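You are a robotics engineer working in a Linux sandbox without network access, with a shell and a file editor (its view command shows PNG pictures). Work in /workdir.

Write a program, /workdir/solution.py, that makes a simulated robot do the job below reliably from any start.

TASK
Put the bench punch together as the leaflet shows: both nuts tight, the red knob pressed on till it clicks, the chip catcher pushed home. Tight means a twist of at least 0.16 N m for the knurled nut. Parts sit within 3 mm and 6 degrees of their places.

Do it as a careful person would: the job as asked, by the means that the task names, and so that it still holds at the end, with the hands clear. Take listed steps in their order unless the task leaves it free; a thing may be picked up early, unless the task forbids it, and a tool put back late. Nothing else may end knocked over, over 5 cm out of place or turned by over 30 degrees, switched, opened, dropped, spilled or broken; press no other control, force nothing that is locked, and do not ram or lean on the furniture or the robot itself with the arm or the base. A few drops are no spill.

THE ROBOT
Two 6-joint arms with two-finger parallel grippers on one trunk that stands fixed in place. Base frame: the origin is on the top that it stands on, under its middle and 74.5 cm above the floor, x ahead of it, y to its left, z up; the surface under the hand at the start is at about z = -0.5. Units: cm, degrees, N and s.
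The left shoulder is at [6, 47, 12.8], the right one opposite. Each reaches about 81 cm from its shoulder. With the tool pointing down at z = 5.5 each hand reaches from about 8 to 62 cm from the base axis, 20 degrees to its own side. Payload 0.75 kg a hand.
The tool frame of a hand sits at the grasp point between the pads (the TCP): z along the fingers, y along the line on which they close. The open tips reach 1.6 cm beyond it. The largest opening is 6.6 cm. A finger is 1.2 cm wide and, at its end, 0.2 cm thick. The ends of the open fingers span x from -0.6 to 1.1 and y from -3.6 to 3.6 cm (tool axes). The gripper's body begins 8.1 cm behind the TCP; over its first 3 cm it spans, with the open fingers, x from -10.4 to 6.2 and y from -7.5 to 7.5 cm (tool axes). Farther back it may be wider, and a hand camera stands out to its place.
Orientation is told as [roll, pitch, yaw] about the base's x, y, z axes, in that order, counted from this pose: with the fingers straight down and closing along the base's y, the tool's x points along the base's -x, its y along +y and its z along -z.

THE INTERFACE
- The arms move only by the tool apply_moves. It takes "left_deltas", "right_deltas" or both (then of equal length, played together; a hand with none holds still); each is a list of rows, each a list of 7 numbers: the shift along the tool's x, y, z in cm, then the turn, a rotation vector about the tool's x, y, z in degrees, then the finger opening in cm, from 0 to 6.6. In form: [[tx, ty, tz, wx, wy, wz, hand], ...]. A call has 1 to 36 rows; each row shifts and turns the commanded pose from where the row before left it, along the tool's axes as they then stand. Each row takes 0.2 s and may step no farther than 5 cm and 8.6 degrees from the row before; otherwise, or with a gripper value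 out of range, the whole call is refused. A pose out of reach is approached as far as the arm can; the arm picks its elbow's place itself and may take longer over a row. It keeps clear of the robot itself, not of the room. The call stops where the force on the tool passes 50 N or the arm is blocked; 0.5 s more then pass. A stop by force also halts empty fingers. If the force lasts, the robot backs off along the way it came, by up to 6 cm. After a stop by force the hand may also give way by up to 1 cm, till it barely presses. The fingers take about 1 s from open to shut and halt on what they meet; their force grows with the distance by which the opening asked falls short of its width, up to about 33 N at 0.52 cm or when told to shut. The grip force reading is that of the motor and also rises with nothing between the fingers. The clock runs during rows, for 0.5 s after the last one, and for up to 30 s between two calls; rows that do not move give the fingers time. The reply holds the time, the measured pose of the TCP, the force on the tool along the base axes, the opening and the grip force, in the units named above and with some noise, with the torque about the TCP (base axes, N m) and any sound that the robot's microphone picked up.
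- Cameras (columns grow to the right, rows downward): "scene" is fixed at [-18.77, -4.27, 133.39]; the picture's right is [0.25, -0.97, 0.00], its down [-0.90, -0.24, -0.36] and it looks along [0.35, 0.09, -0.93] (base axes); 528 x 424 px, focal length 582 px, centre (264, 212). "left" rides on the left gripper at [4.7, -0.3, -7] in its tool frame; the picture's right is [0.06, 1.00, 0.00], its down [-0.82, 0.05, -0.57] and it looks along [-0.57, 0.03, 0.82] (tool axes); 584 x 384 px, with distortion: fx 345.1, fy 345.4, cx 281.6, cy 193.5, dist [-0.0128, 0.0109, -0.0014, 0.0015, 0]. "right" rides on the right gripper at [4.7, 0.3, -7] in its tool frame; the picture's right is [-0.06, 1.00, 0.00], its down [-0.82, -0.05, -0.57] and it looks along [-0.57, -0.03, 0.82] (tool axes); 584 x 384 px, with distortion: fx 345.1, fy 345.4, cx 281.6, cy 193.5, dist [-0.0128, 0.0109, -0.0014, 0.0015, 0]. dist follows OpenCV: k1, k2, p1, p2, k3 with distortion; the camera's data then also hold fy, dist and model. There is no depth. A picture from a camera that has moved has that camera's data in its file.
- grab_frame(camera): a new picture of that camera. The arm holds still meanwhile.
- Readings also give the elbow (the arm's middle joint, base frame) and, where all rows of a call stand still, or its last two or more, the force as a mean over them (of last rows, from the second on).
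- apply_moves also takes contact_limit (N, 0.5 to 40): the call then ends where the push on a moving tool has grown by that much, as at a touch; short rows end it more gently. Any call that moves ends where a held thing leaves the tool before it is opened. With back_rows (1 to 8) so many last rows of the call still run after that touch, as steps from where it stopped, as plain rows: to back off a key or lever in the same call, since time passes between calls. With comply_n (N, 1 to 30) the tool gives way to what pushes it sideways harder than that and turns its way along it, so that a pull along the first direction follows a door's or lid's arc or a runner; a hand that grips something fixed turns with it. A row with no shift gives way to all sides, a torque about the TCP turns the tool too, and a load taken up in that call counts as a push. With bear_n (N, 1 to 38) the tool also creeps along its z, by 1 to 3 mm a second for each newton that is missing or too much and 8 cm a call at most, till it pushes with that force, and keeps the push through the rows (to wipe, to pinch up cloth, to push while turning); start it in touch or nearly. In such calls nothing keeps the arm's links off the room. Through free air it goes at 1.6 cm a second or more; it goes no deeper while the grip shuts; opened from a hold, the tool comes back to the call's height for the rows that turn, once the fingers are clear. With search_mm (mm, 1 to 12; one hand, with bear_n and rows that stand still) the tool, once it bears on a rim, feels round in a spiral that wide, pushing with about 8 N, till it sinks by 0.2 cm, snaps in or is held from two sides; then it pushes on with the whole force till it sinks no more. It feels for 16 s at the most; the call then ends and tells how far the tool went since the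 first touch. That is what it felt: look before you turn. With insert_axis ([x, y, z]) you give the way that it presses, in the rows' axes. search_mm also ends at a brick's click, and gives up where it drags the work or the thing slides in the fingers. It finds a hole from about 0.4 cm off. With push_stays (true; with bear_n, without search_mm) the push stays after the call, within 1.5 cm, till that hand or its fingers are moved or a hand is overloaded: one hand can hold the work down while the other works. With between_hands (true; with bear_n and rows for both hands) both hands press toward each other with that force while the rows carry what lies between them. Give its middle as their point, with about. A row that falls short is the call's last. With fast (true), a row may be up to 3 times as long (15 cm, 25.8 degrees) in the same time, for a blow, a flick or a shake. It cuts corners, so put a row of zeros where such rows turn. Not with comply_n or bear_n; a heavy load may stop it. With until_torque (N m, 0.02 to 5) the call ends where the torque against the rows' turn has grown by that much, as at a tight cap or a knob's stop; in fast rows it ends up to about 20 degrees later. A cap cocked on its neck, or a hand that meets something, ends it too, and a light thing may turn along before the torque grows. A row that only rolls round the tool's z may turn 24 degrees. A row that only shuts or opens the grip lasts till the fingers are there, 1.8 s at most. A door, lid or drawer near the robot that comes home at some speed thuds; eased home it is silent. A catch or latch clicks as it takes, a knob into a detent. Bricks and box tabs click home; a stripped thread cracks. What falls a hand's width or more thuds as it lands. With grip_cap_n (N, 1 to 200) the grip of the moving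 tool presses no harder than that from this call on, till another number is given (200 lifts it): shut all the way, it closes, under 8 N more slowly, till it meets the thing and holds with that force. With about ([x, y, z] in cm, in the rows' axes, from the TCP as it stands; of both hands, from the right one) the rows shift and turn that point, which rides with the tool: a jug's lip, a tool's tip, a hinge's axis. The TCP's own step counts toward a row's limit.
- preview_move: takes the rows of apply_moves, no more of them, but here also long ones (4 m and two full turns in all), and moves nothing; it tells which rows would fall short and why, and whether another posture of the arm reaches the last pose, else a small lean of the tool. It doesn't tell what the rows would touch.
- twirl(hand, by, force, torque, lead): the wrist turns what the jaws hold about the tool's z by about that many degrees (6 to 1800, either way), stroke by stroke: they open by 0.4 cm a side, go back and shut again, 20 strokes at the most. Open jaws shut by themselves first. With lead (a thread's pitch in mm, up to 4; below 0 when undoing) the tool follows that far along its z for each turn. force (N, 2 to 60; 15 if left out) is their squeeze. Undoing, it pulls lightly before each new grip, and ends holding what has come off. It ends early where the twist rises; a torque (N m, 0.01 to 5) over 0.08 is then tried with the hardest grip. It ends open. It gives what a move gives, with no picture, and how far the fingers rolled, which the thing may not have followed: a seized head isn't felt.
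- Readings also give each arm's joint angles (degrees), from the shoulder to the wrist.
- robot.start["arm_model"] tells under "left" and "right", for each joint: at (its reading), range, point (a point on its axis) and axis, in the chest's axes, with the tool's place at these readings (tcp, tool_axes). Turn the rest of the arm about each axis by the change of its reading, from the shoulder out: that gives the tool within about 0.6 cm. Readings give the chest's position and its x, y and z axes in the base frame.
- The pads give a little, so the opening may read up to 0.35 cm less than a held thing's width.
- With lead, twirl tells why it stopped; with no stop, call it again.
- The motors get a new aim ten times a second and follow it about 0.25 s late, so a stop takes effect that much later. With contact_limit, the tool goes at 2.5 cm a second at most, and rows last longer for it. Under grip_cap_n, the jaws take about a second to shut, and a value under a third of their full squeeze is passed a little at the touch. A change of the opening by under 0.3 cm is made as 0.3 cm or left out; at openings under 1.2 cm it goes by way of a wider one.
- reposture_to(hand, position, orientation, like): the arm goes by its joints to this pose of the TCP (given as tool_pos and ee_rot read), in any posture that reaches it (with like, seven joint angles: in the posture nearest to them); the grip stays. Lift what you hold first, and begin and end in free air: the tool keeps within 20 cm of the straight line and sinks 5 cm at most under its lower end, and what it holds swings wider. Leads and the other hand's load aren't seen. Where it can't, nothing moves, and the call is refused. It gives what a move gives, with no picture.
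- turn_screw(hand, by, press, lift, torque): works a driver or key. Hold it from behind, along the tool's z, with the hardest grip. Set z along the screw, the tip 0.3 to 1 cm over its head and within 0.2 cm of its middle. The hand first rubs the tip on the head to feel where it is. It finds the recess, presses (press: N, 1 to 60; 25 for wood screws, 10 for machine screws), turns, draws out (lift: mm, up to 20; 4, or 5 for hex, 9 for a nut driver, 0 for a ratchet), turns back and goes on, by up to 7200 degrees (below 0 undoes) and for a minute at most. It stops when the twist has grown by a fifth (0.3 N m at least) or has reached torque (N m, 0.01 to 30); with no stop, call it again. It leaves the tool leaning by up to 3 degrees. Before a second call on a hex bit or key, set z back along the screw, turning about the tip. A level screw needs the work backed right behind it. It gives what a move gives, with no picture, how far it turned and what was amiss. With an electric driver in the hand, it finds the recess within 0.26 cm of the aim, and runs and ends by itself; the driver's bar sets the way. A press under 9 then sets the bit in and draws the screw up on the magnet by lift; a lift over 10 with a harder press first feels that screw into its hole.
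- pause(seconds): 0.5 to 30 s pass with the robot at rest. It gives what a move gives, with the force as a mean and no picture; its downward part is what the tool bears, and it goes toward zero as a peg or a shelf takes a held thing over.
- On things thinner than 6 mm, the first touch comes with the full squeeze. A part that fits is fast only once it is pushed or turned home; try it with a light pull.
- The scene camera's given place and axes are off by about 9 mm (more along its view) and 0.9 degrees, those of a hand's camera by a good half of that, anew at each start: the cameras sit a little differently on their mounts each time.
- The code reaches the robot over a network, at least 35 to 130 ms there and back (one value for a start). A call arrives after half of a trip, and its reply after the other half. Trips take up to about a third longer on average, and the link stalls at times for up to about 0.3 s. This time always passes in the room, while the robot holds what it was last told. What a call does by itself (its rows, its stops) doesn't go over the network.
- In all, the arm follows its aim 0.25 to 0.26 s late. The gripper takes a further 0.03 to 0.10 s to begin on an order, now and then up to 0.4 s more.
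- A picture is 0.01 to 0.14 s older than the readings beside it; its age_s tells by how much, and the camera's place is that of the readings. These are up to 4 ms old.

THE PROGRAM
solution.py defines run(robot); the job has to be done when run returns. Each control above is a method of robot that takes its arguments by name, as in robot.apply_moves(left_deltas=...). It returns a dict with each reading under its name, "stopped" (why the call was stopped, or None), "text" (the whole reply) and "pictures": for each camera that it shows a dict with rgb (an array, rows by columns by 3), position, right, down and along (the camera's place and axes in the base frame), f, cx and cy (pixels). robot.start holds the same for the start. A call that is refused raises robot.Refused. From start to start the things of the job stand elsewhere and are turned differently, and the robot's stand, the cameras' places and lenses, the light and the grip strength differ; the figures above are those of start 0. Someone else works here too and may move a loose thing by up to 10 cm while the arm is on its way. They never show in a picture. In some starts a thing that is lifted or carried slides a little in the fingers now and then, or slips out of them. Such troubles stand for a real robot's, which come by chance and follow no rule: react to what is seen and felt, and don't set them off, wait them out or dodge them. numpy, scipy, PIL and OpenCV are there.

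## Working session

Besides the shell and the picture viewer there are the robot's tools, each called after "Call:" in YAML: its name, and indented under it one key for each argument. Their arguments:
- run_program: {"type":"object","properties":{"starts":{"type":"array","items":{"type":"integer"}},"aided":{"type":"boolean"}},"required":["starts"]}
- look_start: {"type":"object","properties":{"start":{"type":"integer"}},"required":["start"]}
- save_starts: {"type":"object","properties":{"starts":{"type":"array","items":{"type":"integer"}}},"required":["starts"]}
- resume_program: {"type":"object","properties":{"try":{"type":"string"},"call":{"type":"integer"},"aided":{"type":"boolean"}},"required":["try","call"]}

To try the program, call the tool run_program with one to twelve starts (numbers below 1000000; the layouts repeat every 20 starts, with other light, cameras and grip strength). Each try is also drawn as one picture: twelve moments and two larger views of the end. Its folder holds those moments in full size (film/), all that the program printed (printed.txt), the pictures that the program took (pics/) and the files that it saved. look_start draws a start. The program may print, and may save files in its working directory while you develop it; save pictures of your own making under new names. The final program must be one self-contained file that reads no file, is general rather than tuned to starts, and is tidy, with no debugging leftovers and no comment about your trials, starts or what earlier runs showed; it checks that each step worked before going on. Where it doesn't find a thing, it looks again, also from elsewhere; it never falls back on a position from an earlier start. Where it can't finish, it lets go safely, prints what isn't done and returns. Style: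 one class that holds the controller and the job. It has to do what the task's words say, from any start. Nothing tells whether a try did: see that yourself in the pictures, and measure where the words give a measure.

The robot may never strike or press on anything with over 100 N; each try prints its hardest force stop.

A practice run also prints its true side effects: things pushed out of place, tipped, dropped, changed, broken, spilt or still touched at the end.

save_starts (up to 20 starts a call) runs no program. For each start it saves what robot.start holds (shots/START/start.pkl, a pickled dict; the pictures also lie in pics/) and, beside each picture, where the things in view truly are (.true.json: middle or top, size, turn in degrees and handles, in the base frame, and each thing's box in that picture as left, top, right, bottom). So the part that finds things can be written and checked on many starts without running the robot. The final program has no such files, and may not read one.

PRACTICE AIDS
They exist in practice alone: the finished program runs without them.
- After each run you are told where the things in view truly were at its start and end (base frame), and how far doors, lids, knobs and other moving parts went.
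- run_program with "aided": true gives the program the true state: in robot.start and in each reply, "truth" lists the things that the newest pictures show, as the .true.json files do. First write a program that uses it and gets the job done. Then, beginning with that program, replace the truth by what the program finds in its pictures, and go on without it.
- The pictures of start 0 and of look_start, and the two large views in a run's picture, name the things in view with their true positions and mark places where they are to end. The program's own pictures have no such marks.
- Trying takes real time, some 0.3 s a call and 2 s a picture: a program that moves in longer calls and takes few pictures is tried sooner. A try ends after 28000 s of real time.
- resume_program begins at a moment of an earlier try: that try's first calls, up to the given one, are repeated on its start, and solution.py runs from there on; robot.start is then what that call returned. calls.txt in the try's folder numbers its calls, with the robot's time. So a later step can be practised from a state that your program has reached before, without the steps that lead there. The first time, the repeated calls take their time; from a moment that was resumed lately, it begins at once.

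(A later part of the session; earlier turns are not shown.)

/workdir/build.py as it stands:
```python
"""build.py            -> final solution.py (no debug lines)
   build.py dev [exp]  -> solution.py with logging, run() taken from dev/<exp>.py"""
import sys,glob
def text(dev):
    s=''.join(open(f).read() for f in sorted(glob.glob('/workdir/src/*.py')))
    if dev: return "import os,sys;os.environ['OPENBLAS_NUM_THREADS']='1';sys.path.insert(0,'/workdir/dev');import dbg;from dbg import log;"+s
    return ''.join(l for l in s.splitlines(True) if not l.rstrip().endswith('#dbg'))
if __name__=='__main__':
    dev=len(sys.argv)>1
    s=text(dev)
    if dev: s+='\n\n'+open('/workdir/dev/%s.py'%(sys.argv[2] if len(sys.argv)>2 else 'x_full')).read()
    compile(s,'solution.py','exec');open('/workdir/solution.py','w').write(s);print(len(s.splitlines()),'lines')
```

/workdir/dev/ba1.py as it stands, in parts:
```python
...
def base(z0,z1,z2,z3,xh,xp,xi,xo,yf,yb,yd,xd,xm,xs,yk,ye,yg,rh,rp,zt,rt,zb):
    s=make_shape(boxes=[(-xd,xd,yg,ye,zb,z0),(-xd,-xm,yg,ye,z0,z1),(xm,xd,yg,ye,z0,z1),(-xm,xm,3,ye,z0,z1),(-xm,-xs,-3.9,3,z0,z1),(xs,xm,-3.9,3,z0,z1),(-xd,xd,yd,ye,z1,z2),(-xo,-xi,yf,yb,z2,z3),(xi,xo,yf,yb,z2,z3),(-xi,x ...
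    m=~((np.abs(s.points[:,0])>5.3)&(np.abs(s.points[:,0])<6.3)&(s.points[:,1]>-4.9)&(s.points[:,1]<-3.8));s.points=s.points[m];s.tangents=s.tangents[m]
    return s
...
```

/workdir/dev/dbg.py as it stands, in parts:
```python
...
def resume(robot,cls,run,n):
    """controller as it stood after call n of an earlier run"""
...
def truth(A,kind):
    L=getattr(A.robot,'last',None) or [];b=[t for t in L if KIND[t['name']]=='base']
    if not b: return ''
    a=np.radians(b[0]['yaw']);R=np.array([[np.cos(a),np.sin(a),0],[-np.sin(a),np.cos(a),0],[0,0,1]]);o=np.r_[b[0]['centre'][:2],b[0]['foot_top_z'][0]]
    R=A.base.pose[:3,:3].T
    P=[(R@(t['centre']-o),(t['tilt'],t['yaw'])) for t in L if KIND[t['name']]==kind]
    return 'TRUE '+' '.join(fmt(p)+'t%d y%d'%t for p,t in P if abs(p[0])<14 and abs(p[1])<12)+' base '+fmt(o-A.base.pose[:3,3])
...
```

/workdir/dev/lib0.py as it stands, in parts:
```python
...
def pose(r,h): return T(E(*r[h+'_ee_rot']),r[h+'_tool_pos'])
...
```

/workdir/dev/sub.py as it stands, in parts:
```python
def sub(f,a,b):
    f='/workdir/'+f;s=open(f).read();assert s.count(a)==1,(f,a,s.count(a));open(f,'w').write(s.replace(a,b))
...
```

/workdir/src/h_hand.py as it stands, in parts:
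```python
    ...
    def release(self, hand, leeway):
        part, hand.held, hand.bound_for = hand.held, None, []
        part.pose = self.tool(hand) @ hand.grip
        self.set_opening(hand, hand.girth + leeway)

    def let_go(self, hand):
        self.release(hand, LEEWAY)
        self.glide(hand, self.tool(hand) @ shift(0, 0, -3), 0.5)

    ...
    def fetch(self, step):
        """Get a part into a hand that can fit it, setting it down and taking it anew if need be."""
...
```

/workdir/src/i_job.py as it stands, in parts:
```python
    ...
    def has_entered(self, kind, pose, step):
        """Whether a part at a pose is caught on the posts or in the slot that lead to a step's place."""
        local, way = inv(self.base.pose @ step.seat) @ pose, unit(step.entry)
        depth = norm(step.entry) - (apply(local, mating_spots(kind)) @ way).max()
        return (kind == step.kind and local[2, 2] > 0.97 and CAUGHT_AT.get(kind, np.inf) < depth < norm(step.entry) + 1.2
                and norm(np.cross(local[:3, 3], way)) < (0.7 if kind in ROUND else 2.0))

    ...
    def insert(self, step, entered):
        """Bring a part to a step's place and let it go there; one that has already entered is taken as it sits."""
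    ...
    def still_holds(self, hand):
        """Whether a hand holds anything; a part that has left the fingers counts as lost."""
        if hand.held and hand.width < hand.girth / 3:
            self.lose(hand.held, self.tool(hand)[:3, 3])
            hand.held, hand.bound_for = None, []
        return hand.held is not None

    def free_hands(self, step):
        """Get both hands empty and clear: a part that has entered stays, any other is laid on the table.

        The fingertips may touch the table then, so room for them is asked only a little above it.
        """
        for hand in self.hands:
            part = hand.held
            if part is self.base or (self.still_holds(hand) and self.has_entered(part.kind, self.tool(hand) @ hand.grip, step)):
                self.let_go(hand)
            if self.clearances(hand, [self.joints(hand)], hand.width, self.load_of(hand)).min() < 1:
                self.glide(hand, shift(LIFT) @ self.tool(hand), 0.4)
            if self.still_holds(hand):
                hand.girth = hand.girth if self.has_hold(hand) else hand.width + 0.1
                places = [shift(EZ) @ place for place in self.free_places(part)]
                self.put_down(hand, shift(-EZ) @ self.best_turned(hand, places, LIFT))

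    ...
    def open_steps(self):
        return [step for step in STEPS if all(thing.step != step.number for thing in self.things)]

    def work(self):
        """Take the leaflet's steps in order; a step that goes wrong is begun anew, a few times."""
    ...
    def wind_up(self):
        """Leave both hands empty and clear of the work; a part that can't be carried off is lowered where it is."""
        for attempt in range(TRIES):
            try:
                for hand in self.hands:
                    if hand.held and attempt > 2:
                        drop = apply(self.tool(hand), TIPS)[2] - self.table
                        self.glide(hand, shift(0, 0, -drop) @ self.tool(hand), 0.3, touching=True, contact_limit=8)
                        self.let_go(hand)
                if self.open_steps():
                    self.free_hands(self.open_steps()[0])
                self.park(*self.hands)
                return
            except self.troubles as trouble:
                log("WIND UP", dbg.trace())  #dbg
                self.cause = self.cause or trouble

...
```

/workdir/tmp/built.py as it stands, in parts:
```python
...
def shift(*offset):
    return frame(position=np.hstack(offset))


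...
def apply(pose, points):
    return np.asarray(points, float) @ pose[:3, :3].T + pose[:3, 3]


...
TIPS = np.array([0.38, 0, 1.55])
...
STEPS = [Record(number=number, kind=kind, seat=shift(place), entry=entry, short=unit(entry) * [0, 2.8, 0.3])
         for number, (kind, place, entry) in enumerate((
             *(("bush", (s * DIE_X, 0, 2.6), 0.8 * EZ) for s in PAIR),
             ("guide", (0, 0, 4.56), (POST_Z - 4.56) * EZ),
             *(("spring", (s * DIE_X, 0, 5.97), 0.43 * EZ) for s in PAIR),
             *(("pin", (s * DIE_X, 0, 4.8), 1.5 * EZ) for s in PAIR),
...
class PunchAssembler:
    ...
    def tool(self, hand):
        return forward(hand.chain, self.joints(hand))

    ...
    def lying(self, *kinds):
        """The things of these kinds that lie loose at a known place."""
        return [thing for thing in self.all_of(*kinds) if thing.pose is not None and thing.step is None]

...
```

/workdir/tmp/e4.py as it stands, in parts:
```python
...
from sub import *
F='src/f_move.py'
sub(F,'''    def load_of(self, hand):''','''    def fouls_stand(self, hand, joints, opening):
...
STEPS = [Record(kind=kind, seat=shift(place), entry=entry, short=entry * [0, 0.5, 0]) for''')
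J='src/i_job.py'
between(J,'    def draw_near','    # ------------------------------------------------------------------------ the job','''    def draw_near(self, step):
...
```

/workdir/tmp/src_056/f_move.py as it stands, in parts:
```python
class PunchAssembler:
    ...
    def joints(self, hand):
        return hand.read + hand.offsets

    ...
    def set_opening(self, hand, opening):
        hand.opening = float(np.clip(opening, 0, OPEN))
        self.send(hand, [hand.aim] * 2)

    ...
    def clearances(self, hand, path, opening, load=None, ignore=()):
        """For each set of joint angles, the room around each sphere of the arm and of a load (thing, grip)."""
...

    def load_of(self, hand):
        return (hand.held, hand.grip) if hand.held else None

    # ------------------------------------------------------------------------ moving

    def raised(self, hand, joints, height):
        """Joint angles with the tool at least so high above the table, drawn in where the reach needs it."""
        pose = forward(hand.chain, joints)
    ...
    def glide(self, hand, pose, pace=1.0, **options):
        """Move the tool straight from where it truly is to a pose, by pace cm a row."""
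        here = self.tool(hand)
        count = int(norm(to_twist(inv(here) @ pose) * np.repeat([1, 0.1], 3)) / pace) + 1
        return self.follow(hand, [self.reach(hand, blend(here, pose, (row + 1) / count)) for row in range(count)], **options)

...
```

```bash
cd /workdir && python3 - <<'E'
import sys;sys.path.insert(0,'dev')
from sub import sub
sub('src/i_job.py','''            part = hand.held
            if part is self.base or (self.still_holds(hand) and self.has_entered(part.kind, self.tool(hand) @ hand.grip, step)):
                self.let_go(hand)''','''            part = hand.held
            if part is self.base or (self.still_holds(hand)
                                     and self.has_entered(part.kind, self.tool(hand) @ hand.grip, step)):
                self.let_go(hand)''')
E
awk 'length>125 && !/#dbg/' src/*.py | head; grep -n "DONE\|stroke\|TROUBLE" runs/055_start157/log.txt | head -60; sed -n 430,445p runs/055_start157/calls.txt; cat src/d_parts.py | sed -n 60,135p
```

```text
40:  92   193   59 DONE 0 bush
71: 135   281   65 DONE 1 bush
98: 172   363   69 DONE 2 guide
120: 212   460   74 DONE 3 spring
142: 249   545   79 DONE 4 spring
163: 283   615   85 DONE 5 pin
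184: 317   683   92 DONE 6 pin
220: 362   784  100 DONE 7 bar
239: 390   855  104   stroke [0.13 -0.00 0.91] TRUE [-10.20 -0.06 12.10]t0 y128 base [0.69 0.16 0.20]
247: 402   885  105   stroke [0.11 -0.03 0.82] TRUE [-10.20 -0.06 12.00]t0 y164 base [0.69 0.16 0.20]
255: 414   914  105   stroke [0.10 -0.01 0.71] TRUE [-10.20 -0.06 11.90]t0 y-161 base [0.69 0.16 0.20]
261: 422   935  105   stroke [0.11 -0.01 0.58] TRUE [-10.20 -0.06 11.80]t0 y-127 base [0.69 0.16 0.20]
267: 430   955  105   stroke [0.09 -0.02 0.48] TRUE [-10.20 -0.06 11.70]t0 y-97 base [0.69 0.16 0.20]
273: 438   978  105   stroke [0.10 -0.01 0.37] TRUE [-10.20 -0.06 11.60]t0 y-61 base [0.69 0.16 0.20]
281: 451  1009  106   stroke [0.09 -0.02 0.26] TRUE [-10.20 -0.06 11.40]t0 y-27 base [0.69 0.16 0.20]
300: 473  1038  106   stroke [0.08 -0.03 0.20] TRUE [-10.20 -0.06 11.40]t0 y-60 base [0.69 0.16 0.20]
319: 495  1063  106   stroke [0.08 -0.02 0.24] TRUE [-10.20 -0.06 11.40]t0 y-55 base [0.69 0.16 0.20]
335: 514  1086  106   stroke [0.07 -0.04 0.21] TRUE [-10.20 -0.06 11.40]t0 y-60 base [0.69 0.16 0.20]
339: 520  1094  108 DONE 8 nut
359: 561  1172  114   stroke [0.08 -0.05 0.70] TRUE [10.21 -0.05 12.10]t0 y49 [-10.20 -0.05 11.40]t0 y-60 base [0.69 0.26 0.20]
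367: 573  1200  114   stroke [0.10 -0.02 0.59] TRUE [10.21 -0.05 12.00]t0 y83 [-10.20 -0.05 11.40]t0 y-60 base [0.69 0.26 0.20]
375: 585  1225  115   stroke [0.08 -0.04 0.47] TRUE [10.21 -0.05 11.90]t0 y116 [-10.20 -0.05 11.40]t0 y-60 base [0.69 0.26 0.20]
383: 597  1253  115   stroke [0.09 -0.04 0.38] TRUE [10.21 -0.05 11.80]t0 y144 [-10.20 -0.05 11.40]t0 y-60 base [0.69 0.26 0.20]
389: 605  1275  115   stroke [0.08 -0.03 0.25] TRUE [10.21 -0.05 11.70]t0 y-179 [-10.20 -0.05 11.40]t0 y-60 base [0.69 0.26 0.20]
395: 613  1294  115   stroke [0.07 -0.02 0.13] TRUE [10.21 -0.05 11.60]t0 y-147 [-10.20 -0.05 11.40]t0 y-60 base [0.69 0.26 0.20]
403: 626  1326  115   stroke [0.09 -0.04 0.04] TRUE [10.21 -0.05 11.40]t0 y-115 [-10.20 -0.05 11.40]t0 y-60 base [0.69 0.26 0.20]
422: 648  1355  116   stroke [0.10 -0.03 0.02] TRUE [10.21 -0.05 11.40]t0 y-151 [-10.20 -0.05 11.40]t0 y-60 base [0.69 0.26 0.20]
434: 663  1375  116   stroke [0.09 -0.02 0.00] TRUE [10.21 -0.05 11.40]t0 y-159 [-10.20 -0.05 11.40]t0 y-60 base [0.69 0.26 0.20]
438: 669  1385  118 DONE 9 nut
461: 709  1477  124 DONE 10 knob
498: 785  1641  134 DONE 11 catcher
430 954.9 s grab_frame
431 956.1 s apply_moves
432 959.8 s apply_moves
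433 961.1 s apply_moves
434 962.9 s apply_moves
435 975.9 s apply_moves
436 976.6 s apply_moves
437 978.4 s apply_moves
438 978.4 s grab_frame
439 979.7 s apply_moves
440 981.7 s apply_moves
441 985.2 s apply_moves
442 986.6 s apply_moves
443 988.4 s apply_moves
444 990.1 s apply_moves
445 991.9 s apply_moves
# How the edges run on each part: a spring's coils show which way it lies.
GRAINS = {**SHAPES, "spring": make_shape(rods=SHAPES["spring"].rods, spacing=0.25,
                                         rings=[(0, 0, 0.82, z) for z in np.arange(0.5, 2.0, 0.1)])}

# The ways in which a round part may come to rest: its tilt, and in how many directions that is tried.
RESTS = {
    "bush": ((0, 1), (30, 6), (62, 12), (90, 12), (120, 12), (150, 6), (180, 1)),
    "spring": ((0, 1), (20, 6), (76, 12), (90, 13)),
    "pin": ((0, 1), (66, 24), (82, 24), (97, 24), (180, 1)),
    "nut": ((0, 1), (25, 6), (50, 12), (90, 12), (125, 12), (155, 6), (180, 1)),
    "knob": ((0, 1), (28, 8), (54, 14), (90, 14), (150, 8), (180, 1)),
}

# Where the pads can hold each part, how wide it is there, how it is turned between them, and how far it may pitch.
# Only the first hold serves to fit the part; the others serve to lay it down more handily.
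ACROSS, ALONG = [turn(EZ, 0), turn(EZ, 180)], [turn(EZ, 90), turn(EZ, 270)]
ENDWISE = [spin @ turn(EX, 90) for spin in ACROSS]
HOLDS = {
    "base": [((0, 2.165, 4.15), 1.61, ACROSS, 40)],
    "bush": [*(((0, 0, z), width, ACROSS[:1], 180) for z, width in ((1.32, 2.18), (0.95, 2.18), (0.2, 1.34))),
             ((0, 0.1, 0.85), 1.7, ENDWISE, 0)],
    "guide": [((x, 0, 0.7), 3.58, ACROSS[:1], 40) for x in (0, -2.2, 2.2)],
    "spring": [((0, 0, 1.3), 1.64, ACROSS[:1], 140), ((0, 0.1, 1.2), 2.4, ENDWISE, 0)],
    "pin": [*(((0, 0, z), width, ACROSS[:1], 180) for z, width in ((4.15, 1.69), (3.8, 1.69), (2.7, 0.6), (1.8, 0.6))),
            ((0, 0.3, 2.35), 4.7, ENDWISE, 0)],
    "bar": [((x, 0, 0.6), 3.98, ACROSS[:1], 40) for x in (0, -2.6, 2.6)],
    "nut": [((0, 0, z), 2.64, ACROSS[:1], 180) for z in (0.85, 0.55)] + [((0, 0.1, 0.7), 1.4, ENDWISE, 0)],
    "knob": [((0, 0, z), 4.36, ACROSS[:1], 180) for z in (1.6, 1.4)],
    "catcher": [((0, -3.6, 0.95), 2.36, ALONG, 40), ((0, 4.33, 1.0), 0.2, ACROSS, 40),
                *(((s * 5.31, 0.8, 1.0), 0.2, ALONG, 40) for s in PAIR)],
}

# The turns that leave a part looking the same.
SPINS = [turn(EZ, angle) for angle in range(0, 360, 15)]
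SYMMETRIES = {**dict.fromkeys(ROUND, SPINS), "guide": SPINS[::12], "bar": SPINS[::12], "catcher": SPINS[:1],
              "spring": SPINS + [about(1.2 * EZ, turn(EY, 180)) @ spin for spin in SPINS]}

# The leaflet's steps: part, its place on the base, and where, seen from that place, it starts to fit.
# A part may be let go short of its place: it drops the rest of the way, or the catcher gets a new grip.
STEPS = [Record(number=number, kind=kind, seat=shift(place), entry=entry, short=unit(entry) * [0, 2.8, 0.3])
         for number, (kind, place, entry) in enumerate((
             *(("bush", (s * DIE_X, 0, 2.6), 0.8 * EZ) for s in PAIR),
             ("guide", (0, 0, 4.56), (POST_Z - 4.56) * EZ),
             *(("spring", (s * DIE_X, 0, 5.97), 0.43 * EZ) for s in PAIR),
             *(("pin", (s * DIE_X, 0, 4.8), 1.5 * EZ) for s in PAIR),
             ("bar", (0, 0, 9.5), (POST_Z - 9.5) * EZ),
             *(("nut", (s * POST_X, 0, 10.7), (POST_Z - 10.7) * EZ) for s in PAIR),
             ("knob", (0, 0, 10.65), 0.9 * EZ),
             ("catcher", (0, -2.25, FLOOR_Z + 0.1), -7.15 * EY)))]

# How deep a part has to be on its posts or in its slot to stay there when it is let go.
CAUGHT_AT = {"guide": 0.4, "bar": 0.4, "nut": 0.15, "knob": 0.4, "catcher": 0.7}

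# The places (x, y) that the left hand's camera looks at to see its half of the bench.
SURVEY = np.array([(15, 14), (28, 14), (41, 14), (41, 27), (28, 27), (15, 27), (20, 38), (30, 40), (41, 40)])
WIDE_SURVEY = np.array([(11, 30), (11, 10), (25, 5), (38, 5), (36, 20), (24, 22), (26, 37),
                        (28, 52), (42, 48), (48, 35), (48, 20)])


def make_thing(kind, pose=None, merit=0):
    return Record(kind=kind, shape=SHAPES[kind], pose=pose, merit=merit, step=None)


def mating_spots(kind):
    """The spots of a part, in its own frame, that have to meet a post, a hole or the slot."""
    return np.outer(PAIR, EX) * POST_X if kind in ("guide", "bar") else np.zeros((1, 3))


def middle_of(thing):
    return apply(thing.pose, thing.shape.middle)


def resting(shape, attitude):
    """A shape in an attitude, with its middle over the origin and its lowest point at z = 0."""
    x, y, _ = apply(attitude, shape.middle)
    return shift(-x, -y, -apply(attitude, shape.points)[:, 2].min()) @ attitude
```

```bash
cd /workdir && cat > dev/x_mis.py <<'E'
import traceback
class Stop(BaseException): pass
def run(robot):
    A=dbg.resume(robot,PunchAssembler,'055_start157',438);A.home=A.base.pose
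    old=A.do_step;seen=[]
    def do_step(step):
        if not seen:
            seen.append(1)
            hand=[h for h in A.hands if h.held][0];nut=hand.held
            A.release(hand,1.6);nut.pose=shift(0.7,0.7,0)@nut.pose
            raise RuntimeError('fake')
        if step.number>=9: raise Stop
        old(step)
    A.do_step=do_step
    try:
        try: A.work()
        except Stop: pass
        log('PART 1 over',[s.number for s in A.open_steps()])
        hand=A.fetch(STEPS[9]);hand.grip=shift(0,0,-0.6)@hand.grip
        A.free_hands(STEPS[9]);log('PART 2 over',[bool(h.held) for h in A.hands],dbg.truth(A,'nut'))
        hand=A.fetch(STEPS[9])
        def bad(*a): raise RuntimeError('fake')
        A.best_turned=bad
        A.wind_up();log('PART 3 over',[bool(h.held) for h in A.hands])
    except Exception: log(traceback.format_exc());print('EXC')
E
python3 build.py dev x_mis
```

```text
2042 lines
```

Call:
resume_program:
  try: "055_start157"
  call: 438
  aided: true

```text
start 157: the program ran to its end; ended at 1240 s after 144 calls; force stops 0; side effects: none; picture: runs/058_start157/film.png
truly, at the start (base frame, cm): bench punch base middle [26.0, -9.0, 5.2], turned -8.0 degrees; chip catcher middle [24.9, 33.6, 1.0], turned -7.0 degrees; guide block middle [45.7, 25.4, 2.0], turned -94.0 degrees; press bar middle [38.1, 25.9, 2.1], turned -94.0 degrees; die bush middle [26.4, -22.1, 1.0], turned -166.0 degrees; punch spring middle [34.5, -23.8, 1.3], turned -96.0 degrees; cutter pin middle [37.7, -34.8, 2.4], turned 127.0 degrees; die bush middle [35.4, -20.3, 0.9], turned 128.0 degrees; punch spring middle [29.2, -18.5, 1.3], turned -39.0 degrees; cutter pin middle [38.7, -27.8, 2.4], turned -150.0 degrees; knurled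 nut middle [32.1, -34.8, 0.8], turned 147.0 degrees; knurled nut middle [16.8, -20.8, 0.3], turned 20.0 degrees; palm knob middle [31.0, 17.8, 1.4], turned 8.0 degrees; punch parts board middle [30.7, -27.0, 1.1], turned -96.0 degrees; punch bar board middle [35.9, 26.1, 0.2], turned -94.0 degrees; punch leaflet middle [58.8, -7.9, 12.5], turned -96.0 degrees
truly, at the end (base frame, cm):
```

```bash
cd /workdir && cp tmp/final_056.py solution.py; grep -v "sneak\|twist\|bear" runs/058_start157/log.txt | cut -c1-200; tail -3 runs/058_start157/printed.txt
```

```text
 438   978    1 TROUBLE 8 Traceback (most recent call last):
  File "solution.py", line 1975, in work
    self.do_step(step)
    ~~~~~~~~~~~~^^^^^^
  File "solution.py", line 2026, in do_step
    hand=[h for h in A.hands if h.held][0];nut=hand.held
         ~~~~~~~~~~~~~~~~~~~~~~~~~~~~~~^^^
IndexError: list index out of range

 441   984    4   base 0.69 527.46 False [-0.05 -0.58 0.06 0.06 0.25 2.80]
 445   992    5   base 0.77 1334.04 True [-0.04 0.08 0.13 0.47 0.45 -0.22]
 445   992    5   trace 11:0.2 11:0.2 11:0.2 12:0.2 12:0.2
 445   992    5 confirm nut 0.71 10.62 0.15 [-0.06 0.04 0.14 0.15 -0.12 0.00] TRUE [-10.25 -0.01 11.60]t0 y-60 base [0.66 0.15 0.20]
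 448  1007    6   before grip 0.58 73.60 [-0.06 -0.04 -0.00 -0.01 0.01 0.00]
 454  1017    6   gripped nut 2.55 2.64
 455  1017    6   in hand nut 0.86 68.63 True [0.06 -0.02 -0.26 -0.07 -0.61 0.01]
 455  1017    6   base 0.70 252.56 True [-0.03 -0.03 0.03 0.20 0.31 0.11]
 459  1028    6   in hand nut 0.88 70.79 True [-0.08 -0.05 0.03 0.24 -0.39 0.01]
 459  1028    6   stroke [-0.01 -0.02 0.16] TRUE [-10.25 0.01 11.50]t0 y150 base [0.69 0.17 0.20]
 462  1035    6   back [0.04 -0.01 1.39] 0.36
 466  1041    6   back [-0.04 -0.01 -0.28] 0.37
 467  1043    6   gripped nut 2.55 2.64
 469  1044    6   >> apply_moves stopped in row 24 (right hand): the torque grew by the amount asked; the commanded pose is now the measured one stopped in row 24 (right hand): the torque grew by the 
 481  1063    7   in hand nut 0.96 77.71 True [-0.04 -0.01 0.02 0.07 0.81 0.00]
 481  1063    7   stroke [0.02 0.00 0.14] TRUE [-10.25 0.01 11.40]t0 y-59 base [0.69 0.17 0.20]
 484  1069    7   back [0.02 -0.14 0.83] 0.70
 488  1076    7   back [0.12 0.06 -0.21] 0.04
 489  1077    7   gripped nut 2.55 2.64
 491  1079    7   >> apply_moves stopped in row 3 (right hand): the torque grew by the amount asked; the commanded pose is now the measured one stopped in row 3 (right hand): the torque grew by the am
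 503  1090    7   in hand nut 0.89 68.79 True [-0.03 -0.03 0.01 -0.36 1.22 0.02]
 503  1090    7   stroke [-0.02 0.00 0.12] TRUE [-10.25 0.01 11.40]t0 y-56 base [0.69 0.17 0.20]
 506  1094    7   back [-0.05 -0.33 0.83] 0.93
 510  1101    7   back [-0.05 -0.02 -0.09] 0.24
 511  1102    7   gripped nut 2.52 2.64
 513  1104    7   >> apply_moves stopped in row 2 (right hand): the torque grew by the amount asked; the commanded pose is now the measured one stopped in row 2 (right hand): the torque grew by the am
 522  1113    7   in hand nut 0.92 70.94 True [0.01 -0.02 0.01 0.00 -0.03 0.01]
 522  1113    7   stroke [-0.03 0.02 0.12] TRUE [-10.25 0.01 11.40]t0 y-53 base [0.69 0.17 0.20]
 528  1121    9   base 0.82 452.70 True [0.03 0.02 0.11 0.53 0.40 0.01]
 528  1121    9   trace 18:0.1 17:0.1 18:0.1 17:0.1 17:0.1
 528  1121    9 confirm nut 0.92 17.58 0.09 [-0.04 0.08 0.03 0.39 -0.23 0.00] TRUE [-10.25 0.01 11.40]t0 y-53 base [0.65 0.16 0.20]
 528  1121    9 DONE 8 nut
 528  1121    9 PART 1 over [9, 10, 11]
 532  1130    9 inspect nut 2 nut 0.09 -1.08 tilt 177.03 [32.64 -34.69 0.39] [1.18 0.31 0.52]
 542  1142   11 spot 6.31 [35.50 -33.50] ('nut', 36, 0.95)
 546  1152   11 inspect nut 2 nut 0.92 17.67 tilt 0.38 [35.35 -33.29 -0.16] [-0.02 0.02 0.03]
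 547  1155   14 plan nut 0.38 r0:1.5 r0:0.1 [35.30 -10.65]
 549  1162   14   before grip 0.98 124.95 [-0.01 0.02 0.00 -0.00 0.02 -0.00]
 554  1170   14   gripped nut 2.48 2.64
 556  1172   14   in hand nut 0.94 75.99 True [0.02 -0.03 0.04 -0.08 -0.12 0.02]
 559  1182   14   in hand nut 0.66 47.13 False [-0.13 0.01 0.64 0.17 -20.27 -0.01]
 563  1190   14 PART 2 over [False, False] TRUE [-9.16 10.56 0.70]t0 y-134 [-10.25 0.01 11.40]t0 y-53 base [0.65 0.16 0.20]
 567  1197   15 inspect nut 2 nut 0.90 16.97 tilt 0.80 [17.10 1.79 -0.72] [0.05 -0.17 -0.26]
 568  1205   17 plan nut 0.46 r0:1.6 r0:0.1 [35.30 -10.65]
 571  1217   18   before grip 0.89 112.57 [0.00 0.05 0.01 0.01 0.02 -0.00]
 576  1225   18   gripped nut 2.45 2.64
 578  1228   18   in hand nut 0.85 68.63 True [0.01 -0.04 0.02 0.05 0.51 0.03]
 578  1228   18 WIND UP Traceback (most recent call last):
  File "solution.py", line 1992, in wind_up
    self.free_hands(self.open_steps()[0])
    ~~~~~~~~~~~~~~~^^^^^^^^^^^^^^^^^^^^^^
  File "solution.py", line 1940, in free_hands
    self.put_down(hand, shift(-EZ) @ self.best_turned(hand, places, LIFT))
                                     ~~~~~~~~~~~~~~~~^^^^^^^^^^^^^^^^^^^^
  File "solution.py", line 2039, in bad
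    def bad(*a): raise RuntimeError('fake')
                 ^^^^^^^^^^^^^^^^^^^^^^^^^^
RuntimeError: fake

 578  1228   18 WIND UP Traceback (most recent call last):
  File "solution.py", line 1992, in wind_up
    self.free_hands(self.open_steps()[0])
    ~~~~~~~~~~~~~~~^^^^^^^^^^^^^^^^^^^^^^
  File "solution.py", line 1940, in free_hands
    self.put_down(hand, shift(-EZ) @ self.best_turned(hand, places, LIFT))
                                     ~~~~~~~~~~~~~~~~^^^^^^^^^^^^^^^^^^^^
  File "solution.py", line 2039, in bad
    def bad(*a): raise RuntimeError('fake')
                 ^^^^^^^^^^^^^^^^^^^^^^^^^^
RuntimeError: fake

 578  1228   18 WIND UP Traceback (most recent call last):
  File "solution.py", line 1992, in wind_up
    self.free_hands(self.open_steps()[0])
    ~~~~~~~~~~~~~~~^^^^^^^^^^^^^^^^^^^^^^
  File "solution.py", line 1940, in free_hands
    self.put_down(hand, shift(-EZ) @ self.best_turned(hand, places, LIFT))
                                     ~~~~~~~~~~~~~~~~^^^^^^^^^^^^^^^^^^^^
  File "solution.py", line 2039, in bad
    def bad(*a): raise RuntimeError('fake')
                 ^^^^^^^^^^^^^^^^^^^^^^^^^^
RuntimeError: fake

 579  1228   18   >> apply_moves stopped in row 1 (right hand): the force on the tool changed by as much as was asked; the commanded pose now lies on the row's line, as far along as the tool got stopp
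 582  1240   18 PART 3 over [False, False]
```

View /workdir/runs/058_start157/film.png

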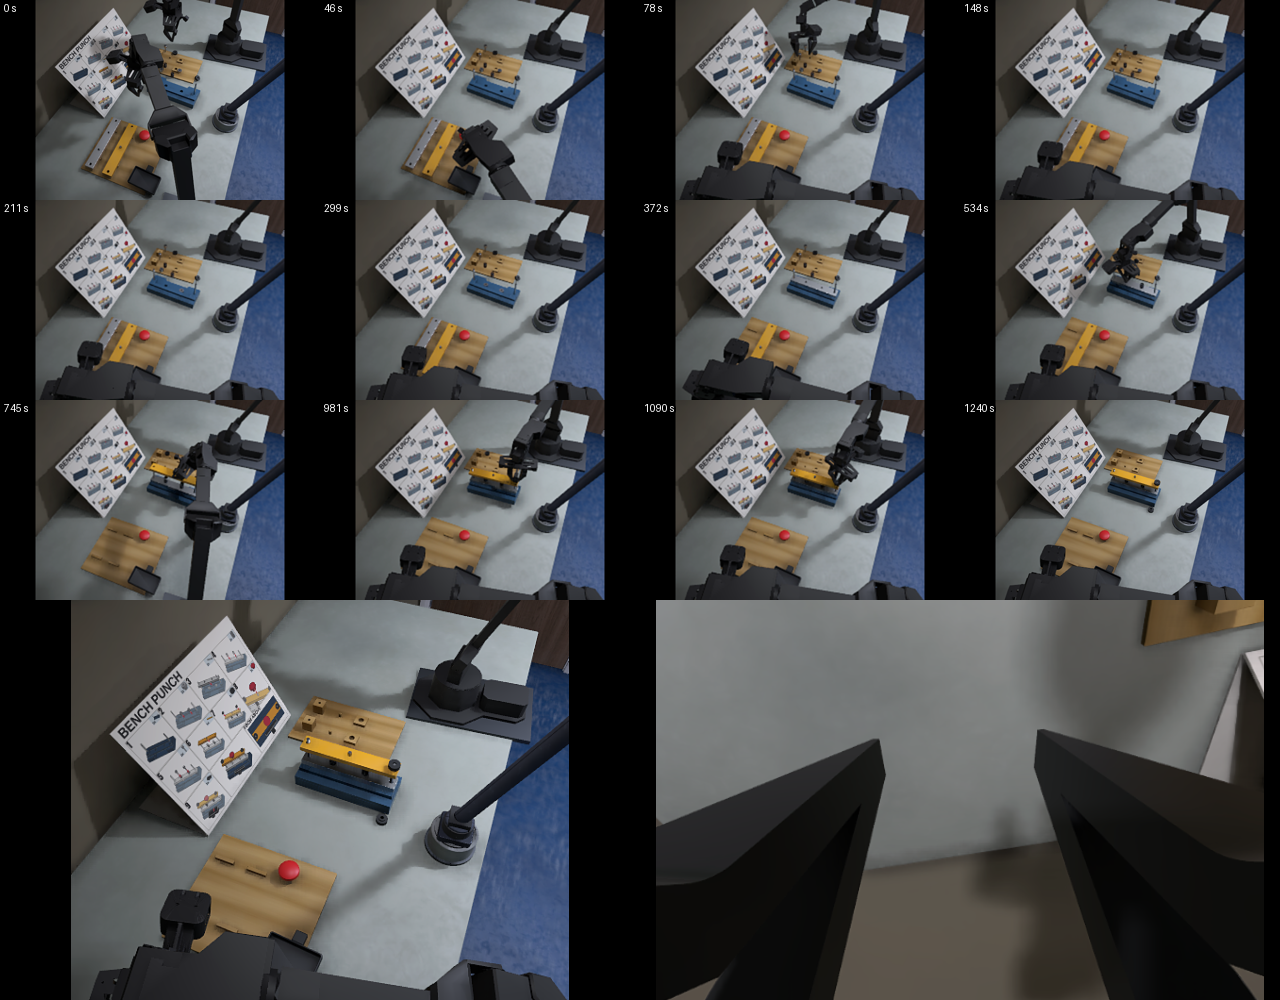

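```bash
cd /workdir && python3 - <<'E'
import sys;sys.path.insert(0,'dev')
from sub import sub
sub('src/i_job.py','''                        drop = apply(self.tool(hand), TIPS)[2] - self.table
                        self.glide(hand, shift(0, 0, -drop) @ self.tool(hand), 0.3, touching=True, contact_limit=8)
''','''                        self.glide(hand, shift(0, 0, -self.leeway(hand)) @ self.tool(hand), 0.3, touching=True)
''')
sub('src/i_job.py','''            if self.clearances(hand, [self.joints(hand)], hand.width, self.load_of(hand)).min() < 1:
''','''            if self.leeway(hand) < 1:
''')
sub('src/f_move.py','''    def load_of(self, hand):
        return (hand.held, hand.grip) if hand.held else None
''','''    def load_of(self, hand):
        return (hand.held, hand.grip) if hand.held else None

    def leeway(self, hand):
        """How far an arm and its load are from the nearest thing."""
        return self.clearances(hand, [self.joints(hand)], hand.width, self.load_of(hand)).min()
''')
sub('dev/x_mis.py','''            hand=[h for h in A.hands if h.held][0];nut=hand.held
            A.release(hand,1.6);nut.pose=shift(0.7,0.7,0)@nut.pose
''','''            hand=A.hands[1];nut=max(A.lying('nut'),key=lambda n:n.pose[2,3])
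            A.set_opening(hand,4.2);nut.pose=shift(0.7,0.7,0)@nut.pose
''')
E
sed -i 's/self\.leeway(/self.elbow_room(/; s/def leeway(/def elbow_room(/' src/*.py; grep -n "elbow_room" src/*.py; python3 build.py dev x_mis
```

```text
src/f_move.py:141:    def elbow_room(self, hand):
src/i_job.py:357:            if self.elbow_room(hand) < 1:
src/i_job.py:410:                        self.glide(hand, shift(0, 0, -self.elbow_room(hand)) @ self.tool(hand), 0.3, touching=True)
2045 lines
```

Call:
resume_program:
  try: "055_start157"
  call: 438
  aided: true

```text
start 157: the program ran to its end; ended at 1377 s after 261 calls; force stops 1, the hardest at 50 N; side effects: none; picture: runs/059_start157/film.png
truly, at the start (base frame, cm): bench punch base middle [26.0, -9.0, 5.2], turned -8.0 degrees; chip catcher middle [24.9, 33.6, 1.0], turned -7.0 degrees; guide block middle [45.7, 25.4, 2.0], turned -94.0 degrees; press bar middle [38.1, 25.9, 2.1], turned -94.0 degrees; die bush middle [26.4, -22.1, 1.0], turned -166.0 degrees; punch spring middle [34.5, -23.8, 1.3], turned -96.0 degrees; cutter pin middle [37.7, -34.8, 2.4], turned 127.0 degrees; die bush middle [35.4, -20.3, 0.9], turned 128.0 degrees; punch spring middle [29.2, -18.5, 1.3], turned -39.0 degrees; cutter pin middle [38.7, -27.8, 2.4], turned -150.0 degrees; knurled nut middle [32.1, -34.8, 0.8], turned 147.0 degrees; knurled nut middle [16.8, -20.8, 0.3], turned 20.0 degrees; palm knob middle [31.0, 17.8, 1.4], turned 8.0 degrees; punch parts board middle [30.7, -27.0, 1.1], turned -96.0 degrees; punch bar board middle [35.9, 26.1, 0.2], turned -94.0 degrees; punch leaflet middle [58.8, -7.9, 12.5], turned -96.0 degrees
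truly, at the end (base frame, cm): bench punch base middle [26.0, -9.0, 5.2], turned -8.0 degrees; chip catcher middle [24.9, 33.6, 1.0], turned -7.0 degrees; guide block middle [26.0, -9.0, 4.8], turned 172.0 degrees; press bar middle [26.1, -8.9, 9.8], turned 172.0 degrees; punch spring middle [30.0, -9.6, 6.5], turned -87.0 degrees; punch spring middle [22.1, -8.4, 6.5], turned -14.0 degrees; knurled nut middle [11.9, -21.7, 0.0], turned -24.0 degrees; knurled nut middle [15.9, -7.6, 10.7], turned -61.0 degrees; palm knob middle [31.0, 17.8, 1.4], turned 8.0 degrees; punch parts board middle [30.7, -27.0, 1.1], turned -96.0 degrees; punch bar board middle [35.9, 26.1, 0.2], turned -94.0 degrees
```

```bash
cd /workdir && cp tmp/final_056.py solution.py; grep -v "sneak\|twist\|^ *File\|~~\|^$" runs/059_start157/log.txt | cut -c1-220; tail -3 runs/059_start157/printed.txt
```

```text
 439   980    1 TROUBLE 8 fake
 442   984    3   base 0.79 701.82 True [0.04 0.00 0.06 0.62 0.33 0.05]
 446   994    3 inspect nut 2 nut 0.14 -0.00 tilt 43.15 [31.99 -33.37 0.79] [0.53 1.63 0.92]
 450  1004    4 inspect nut 2 nut 0.92 17.60 tilt 0.58 [15.28 -7.76 10.14] [-0.69 -0.70 -0.00]
 454  1008    6   base 0.84 1513.22 True [-0.01 -0.01 0.12 0.44 0.41 -0.07]
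 454  1008    6   trace 18:0.2 18:0.2 18:0.2 18:0.2 18:0.2
 454  1008    6 confirm nut 0.94 18.12 0.18 [-0.05 0.04 0.17 -0.45 0.78 0.00] TRUE [-10.20 -0.07 11.60]t0 y-61 base [0.65 0.17 0.20]
 457  1023    6   before grip 0.57 71.80 [-0.07 -0.03 -0.00 -0.02 0.00 0.00]
 462  1031    6   gripped nut 2.55 2.64
 463  1031    6   in hand nut 0.79 62.96 True [0.07 -0.02 -0.27 -0.28 -0.67 0.01]
 463  1031    7   base 0.64 151.86 True [-0.04 0.01 -0.00 0.16 -0.18 0.11]
 464  1034    7   bear [-0.00 -0.00 -5.00] [-0.70 1.30 3.90] [-0.00 -0.00 -0.00]
 466  1043    7   bear [0.00 0.00 0.00] [0.20 3.00 -4.60] [0.01 -0.01 0.01]
 467  1043    7   in hand nut 0.88 68.71 True [-0.09 -0.04 0.02 0.12 -0.52 0.01]
 467  1043    7   stroke [0.11 -0.04 0.29] TRUE [-10.20 -0.05 11.50]t0 y136 base [0.69 0.16 0.20]
 470  1050    7   back [-0.12 -0.05 1.22] 0.34
 474  1057    7   back [-0.20 0.05 -0.18] 0.14
 478  1063    7   back [-0.03 0.07 -0.17] 0.23
 479  1065    7   gripped nut 2.42 2.64
 480  1066    7   bear [-0.00 -0.00 -5.00] [0.00 2.20 4.80] [-0.01 0.00 0.00]
 481  1066    7   >> apply_moves stopped in row 23 (right hand): the torque grew by the amount asked; the commanded pose is now the measured one stopped in row 23 (right hand): the torque grew by the amount asked; the co
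 482  1076    7   bear [-0.00 -0.00 -8.00] [0.80 2.30 13.00] [-0.01 0.01 -0.01]
 492  1084    7   bear [0.00 0.00 0.00] [0.70 4.10 0.10] [0.01 0.00 0.00]
 493  1084    7   in hand nut 0.99 74.87 True [-0.05 -0.01 0.05 -0.17 0.19 0.00]
 493  1084    7   stroke [0.14 -0.00 0.23] TRUE [-10.20 -0.05 11.40]t0 y-60 base [0.69 0.16 0.20]
 496  1090    7   back [-0.07 -0.17 0.81] 0.69
 500  1096    7   back [-0.16 -0.00 -0.28] 0.37
 504  1103    7   back [-0.01 -0.02 0.01] 0.09
 505  1104    7   gripped nut 2.55 2.64
 506  1106    7   bear [-0.00 -0.00 -5.00] [0.80 2.30 7.80] [-0.01 -0.00 -0.01]
 507  1106    7   >> apply_moves stopped in row 3 (right hand): the torque grew by the amount asked; the commanded pose is now the measured one stopped in row 3 (right hand): the torque grew by the amount asked; the comm
 508  1109    7   bear [-0.00 -0.00 -8.00] [0.80 4.40 13.50] [-0.01 -0.00 -0.01]
 518  1117    7   bear [0.00 0.00 0.00] [1.30 5.60 1.30] [0.02 -0.01 0.01]
 519  1117    7   in hand nut 0.94 73.98 True [-0.03 -0.06 -0.01 -0.18 0.81 0.02]
 519  1117    7   stroke [0.08 0.01 0.24] TRUE [-10.20 -0.05 11.40]t0 y-57 base [0.69 0.16 0.20]
 522  1121    8   back [-0.05 -0.29 0.99] 1.02
 526  1128    8   back [0.06 -0.00 0.00] 0.11
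 527  1129    8   gripped nut 2.52 2.64
 528  1131    8   bear [-0.00 -0.00 -5.00] [0.40 2.00 4.60] [-0.01 -0.01 -0.01]
 529  1131    8   >> apply_moves stopped in row 3 (right hand): the torque grew by the amount asked; the commanded pose is now the measured one stopped in row 3 (right hand): the torque grew by the amount asked; the comm
 530  1134    8   bear [-0.00 -0.00 -8.00] [-0.30 0.20 8.50] [-0.01 -0.00 -0.01]
 536  1139    8   bear [0.00 0.00 0.00] [0.50 4.90 1.70] [0.02 -0.01 0.02]
 537  1139    8   in hand nut 0.92 72.79 True [0.02 0.00 -0.02 0.12 0.08 -0.00]
 537  1139    8   stroke [0.09 0.02 0.26] TRUE [-10.20 -0.05 11.40]t0 y-61 base [0.69 0.16 0.20]
 543  1148    9   base 0.84 488.21 True [0.06 -0.04 0.10 0.03 0.54 -0.11]
 543  1148    9   trace 18:0.1 18:0.1 18:0.1 18:0.1 18:0.1
 543  1148    9 confirm nut 0.92 17.75 0.07 [-0.06 0.00 0.01 0.49 -0.83 0.00] TRUE [-10.20 -0.07 11.40]t0 y-61 base [0.63 0.21 0.20]
 543  1148    9 DONE 8 nut
 543  1148    9 PART 1 over [9, 10, 11]
 553  1162   11 spot 6.13 [35.50 -33.25] ('nut', 34, 0.91)
 557  1171   11 inspect nut 2 nut 0.92 17.62 tilt 0.70 [35.34 -33.29 -0.16] [-0.05 0.01 0.02]
 558  1175   13 plan nut 0.39 r0:1.5 r0:0.1 [35.46 -10.68]
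 560  1181   13   before grip 0.98 125.00 [0.01 0.01 0.01 -0.00 0.02 -0.00]
 565  1189   13   gripped nut 2.48 2.64
 567  1192   13   in hand nut 0.96 76.44 True [-0.08 -0.02 0.01 -0.32 -0.33 0.01]
 569  1197   14   in hand nut 0.60 43.32 False [-0.12 0.01 0.63 0.01 -19.57 -0.00]
 571  1199   14   >> apply_moves stopped in row 10 (right hand): the force on the tool passed its limit at 50 N (the readings are from after the stop); the commanded pose is now the measured one stops so far: 1, the hard
 572  1202   14   >> apply_moves None stops so far: 1, the hardest at 50 N
 573  1203   14   >> apply_moves None stops so far: 1, the hardest at 50 N
 573  1205   14 PART 2 over [False, False] TRUE [-10.28 1.24 12.30]t13 y-60 base [0.83 1.61 0.10]
 574  1205   14   >> apply_moves None stops so far: 1, the hardest at 50 N
 576  1207   14   >> apply_moves None stops so far: 1, the hardest at 50 N
 577  1210   14 inspect nut 2 nut 0.12 -0.00 tilt 22.22 [10.60 -21.33 -0.58] [-0.75 -1.61 -2.43]
 578  1210   14   >> apply_moves None stops so far: 1, the hardest at 50 N
 580  1212   14   >> preview_move None every row is in reach
 581  1212   14   >> apply_moves None stops so far: 1, the hardest at 50 N
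 583  1214   14   >> apply_moves None stops so far: 1, the hardest at 50 N
 585  1216   15   >> apply_moves None stops so far: 1, the hardest at 50 N
 587  1218   15   >> preview_move None every row is in reach
 588  1218   15   >> apply_moves None stops so far: 1, the hardest at 50 N
 589  1221   16 spot 9.08 [11.25 -24.00] ('nut', 41, 0.88)
 590  1221   16   >> apply_moves None stops so far: 1, the hardest at 50 N
 592  1224   16   >> apply_moves None stops so far: 1, the hardest at 50 N
 593  1229   16 inspect nut 2 nut 0.86 20.78 tilt 179.68 [10.88 -24.26 0.65] [-0.01 -0.03 0.11]
 594  1229   16   >> apply_moves None stops so far: 1, the hardest at 50 N
 595  1235   18   >> preview_move None every row is in reach
 596  1235   18   >> preview_move None every row is in reach
 597  1235   18   >> preview_move None right hand would fall short: row 5 (row 5: the arm would meet the robot's body; short by 0.6 cm and 2.0 degrees; no clear posture reaches the last pose from here; it does with the t
 598  1235   18   >> preview_move None every row is in reach
 599  1235   18   >> preview_move None every row is in reach
 600  1235   18   >> preview_move None every row is in reach
 601  1235   18   >> preview_move None every row is in reach
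 602  1235   18   >> preview_move None every row is in reach
 603  1235   19   >> preview_move None every row is in reach
 604  1235   19   >> preview_move None every row is in reach
 605  1235   19   >> preview_move None every row is in reach
 606  1235   19   >> preview_move None every row is in reach
 607  1235   19   >> preview_move None every row is in reach
 608  1235   19   >> preview_move None every row is in reach
 609  1235   19   >> preview_move None every row is in reach
 610  1235   19   >> preview_move None every row is in reach
 611  1235   19   >> preview_move None every row is in reach
 612  1235   19   >> preview_move None every row is in reach
 613  1235   19   >> preview_move None every row is in reach
 614  1235   19   >> preview_move None every row is in reach
 615  1235   19   >> preview_move None every row is in reach
 616  1235   19   >> preview_move None every row is in reach
 617  1235   19   >> preview_move None every row is in reach
 618  1235   19   >> preview_move None every row is in reach
 619  1235   19   >> preview_move None every row is in reach
 620  1235   19   >> preview_move None every row is in reach
 621  1235   19   >> preview_move None every row is in reach
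 622  1235   19   >> preview_move None every row is in reach
 623  1235   19   >> preview_move None every row is in reach
 624  1235   19   >> preview_move None every row is in reach
 625  1235   19   >> preview_move None every row is in reach
 626  1235   19   >> preview_move None every row is in reach
 627  1235   19   >> preview_move None every row is in reach
 628  1235   19   >> preview_move None every row is in reach
 629  1235   20   >> preview_move None every row is in reach
 630  1235   20   >> preview_move None every row is in reach
 631  1235   20   >> preview_move None every row is in reach
 632  1235   20   >> preview_move None every row is in reach
 633  1235   20   >> preview_move None every row is in reach
 634  1235   20   >> preview_move None every row is in reach
 635  1235   20   >> preview_move None every row is in reach
 636  1235   20   >> preview_move None every row is in reach
 637  1235   20   >> preview_move None every row is in reach
 637  1235   20 plan nut 13.40 r39:3.1 r49:3.9 r49:3.3 r40:2.8 r0:1.5 r0:0.1 [11.82 -22.00]
 638  1235   20   >> apply_moves None stops so far: 1, the hardest at 50 N
 639  1248   20   before grip 0.87 148.49 [-0.03 -0.04 0.01 -0.02 0.01 -0.00]
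 640  1248   20   >> apply_moves None stops so far: 1, the hardest at 50 N
 641  1249   20   >> apply_moves None stops so far: 1, the hardest at 50 N
 642  1251   20   >> apply_moves None stops so far: 1, the hardest at 50 N
 643  1253   20   >> apply_moves None stops so far: 1, the hardest at 50 N
 644  1255   20   >> apply_moves None stops so far: 1, the hardest at 50 N
 644  1256   20   gripped nut 2.59 2.64
 645  1256   20   >> apply_moves None stops so far: 1, the hardest at 50 N
 646  1258   20   in hand nut 0.83 104.78 True [-0.01 -0.02 0.06 -0.18 0.04 -0.07]
 647  1258   21   >> apply_moves None stops so far: 1, the hardest at 50 N
 648  1267   21   >> apply_moves None stops so far: 1, the hardest at 50 N
 649  1271   21   in hand nut 0.77 97.42 True [-0.00 -0.00 0.00 -0.09 -0.14 -0.03]
 650  1271   21   >> apply_moves None stops so far: 1, the hardest at 50 N
 651  1273   21   >> apply_moves None stops so far: 1, the hardest at 50 N
 652  1275   21   >> apply_moves None stops so far: 1, the hardest at 50 N
 653  1276   21   >> apply_moves None stops so far: 1, the hardest at 50 N
 654  1278   21   >> apply_moves None stops so far: 1, the hardest at 50 N
 656  1283   21   >> apply_moves None stops so far: 1, the hardest at 50 N
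 657  1286   21 inspect nut 2 nut 0.92 21.24 tilt 89.81 [11.64 -21.41 0.45] [0.04 0.46 -0.09]
 658  1286   21   >> apply_moves None stops so far: 1, the hardest at 50 N
 659  1294   23   >> preview_move None every row is in reach
 660  1294   23   >> preview_move None every row is in reach
 661  1294   24   >> preview_move None every row is in reach
 662  1294   24   >> preview_move None every row is in reach
 663  1294   24   >> preview_move None every row is in reach
 664  1294   24   >> preview_move None every row is in reach
 664  1294   24 plan nut 6.45 r49:3.3 r40:2.8 r0:1.5 r0:0.1 [10.30 -21.30]
 665  1294   24   >> apply_moves None stops so far: 1, the hardest at 50 N
 666  1305   24   >> apply_moves None stops so far: 1, the hardest at 50 N
 667  1306   24   before grip 0.91 114.00 [-0.02 0.00 0.00 0.00 0.02 0.00]
 668  1306   24   >> apply_moves None stops so far: 1, the hardest at 50 N
 669  1308   24   >> apply_moves None stops so far: 1, the hardest at 50 N
 670  1310   24   >> apply_moves None stops so far: 1, the hardest at 50 N
 671  1311   24   >> apply_moves None stops so far: 1, the hardest at 50 N
 672  1313   24   >> apply_moves None stops so far: 1, the hardest at 50 N
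 672  1314   24   gripped nut 2.42 2.64
 673  1314   24   >> apply_moves None stops so far: 1, the hardest at 50 N
 674  1318   24   in hand nut 0.87 64.40 True [0.01 -0.02 -0.01 -0.08 1.05 -0.03]
 675  1318   24   >> apply_moves None stops so far: 1, the hardest at 50 N
 676  1326   24   >> apply_moves None stops so far: 1, the hardest at 50 N
 677  1327   24   in hand nut 0.95 69.54 True [0.00 -0.00 -0.01 -0.04 -0.11 -0.01]
 678  1327   24   >> apply_moves None stops so far: 1, the hardest at 50 N
 679  1329   24   >> apply_moves None stops so far: 1, the hardest at 50 N
 680  1332   24   >> apply_moves None stops so far: 1, the hardest at 50 N
 681  1333   24   >> apply_moves None stops so far: 1, the hardest at 50 N
 682  1335   24   >> apply_moves None stops so far: 1, the hardest at 50 N
 684  1339   24   >> apply_moves None stops so far: 1, the hardest at 50 N
 685  1342   25 inspect nut 2 nut 0.88 16.21 tilt 0.40 [11.12 -21.97 -0.77] [0.02 0.01 0.02]
 686  1342   25   >> apply_moves None stops so far: 1, the hardest at 50 N
 686  1347   27 plan nut 0.34 r0:1.5 r0:0.1 [35.46 -10.68]
 687  1347   27   >> apply_moves None stops so far: 1, the hardest at 50 N
 688  1354   27   before grip 0.95 119.14 [-0.03 -0.00 0.00 0.01 0.02 0.00]
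 689  1354   27   >> apply_moves None stops so far: 1, the hardest at 50 N
 690  1356   27   >> apply_moves None stops so far: 1, the hardest at 50 N
 691  1358   27   >> apply_moves None stops so far: 1, the hardest at 50 N
 692  1359   27   >> apply_moves None stops so far: 1, the hardest at 50 N
 693  1361   27   >> apply_moves None stops so far: 1, the hardest at 50 N
 693  1362   27   gripped nut 2.55 2.64
 694  1362   27   >> apply_moves None stops so far: 1, the hardest at 50 N
 695  1365   27   in hand nut 0.87 72.02 True [0.05 -0.01 0.02 0.04 0.15 0.01]
 695  1365   27 WIND UP Traceback (most recent call last):
    self.free_hands(self.open_steps()[0])
    self.put_down(hand, shift(-EZ) @ self.best_turned(hand, places, LIFT))
    def bad(*a): raise RuntimeError('fake')
                 ^^^^^^^^^^^^^^^^^^^^^^^^^^
RuntimeError: fake
 695  1365   27 WIND UP Traceback (most recent call last):
    self.free_hands(self.open_steps()[0])
    self.put_down(hand, shift(-EZ) @ self.best_turned(hand, places, LIFT))
    def bad(*a): raise RuntimeError('fake')
                 ^^^^^^^^^^^^^^^^^^^^^^^^^^
RuntimeError: fake
 695  1365   27 WIND UP Traceback (most recent call last):
    self.free_hands(self.open_steps()[0])
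    self.put_down(hand, shift(-EZ) @ self.best_turned(hand, places, LIFT))
    def bad(*a): raise RuntimeError('fake')
                 ^^^^^^^^^^^^^^^^^^^^^^^^^^
RuntimeError: fake
 696  1365   27   >> apply_moves None stops so far: 1, the hardest at 50 N
 697  1369   27   >> apply_moves None stops so far: 1, the hardest at 50 N
 698  1370   27   >> apply_moves None stops so far: 1, the hardest at 50 N
 699  1373   27   >> apply_moves None stops so far: 1, the hardest at 50 N
 699  1377   27 PART 3 over [False, False]
```

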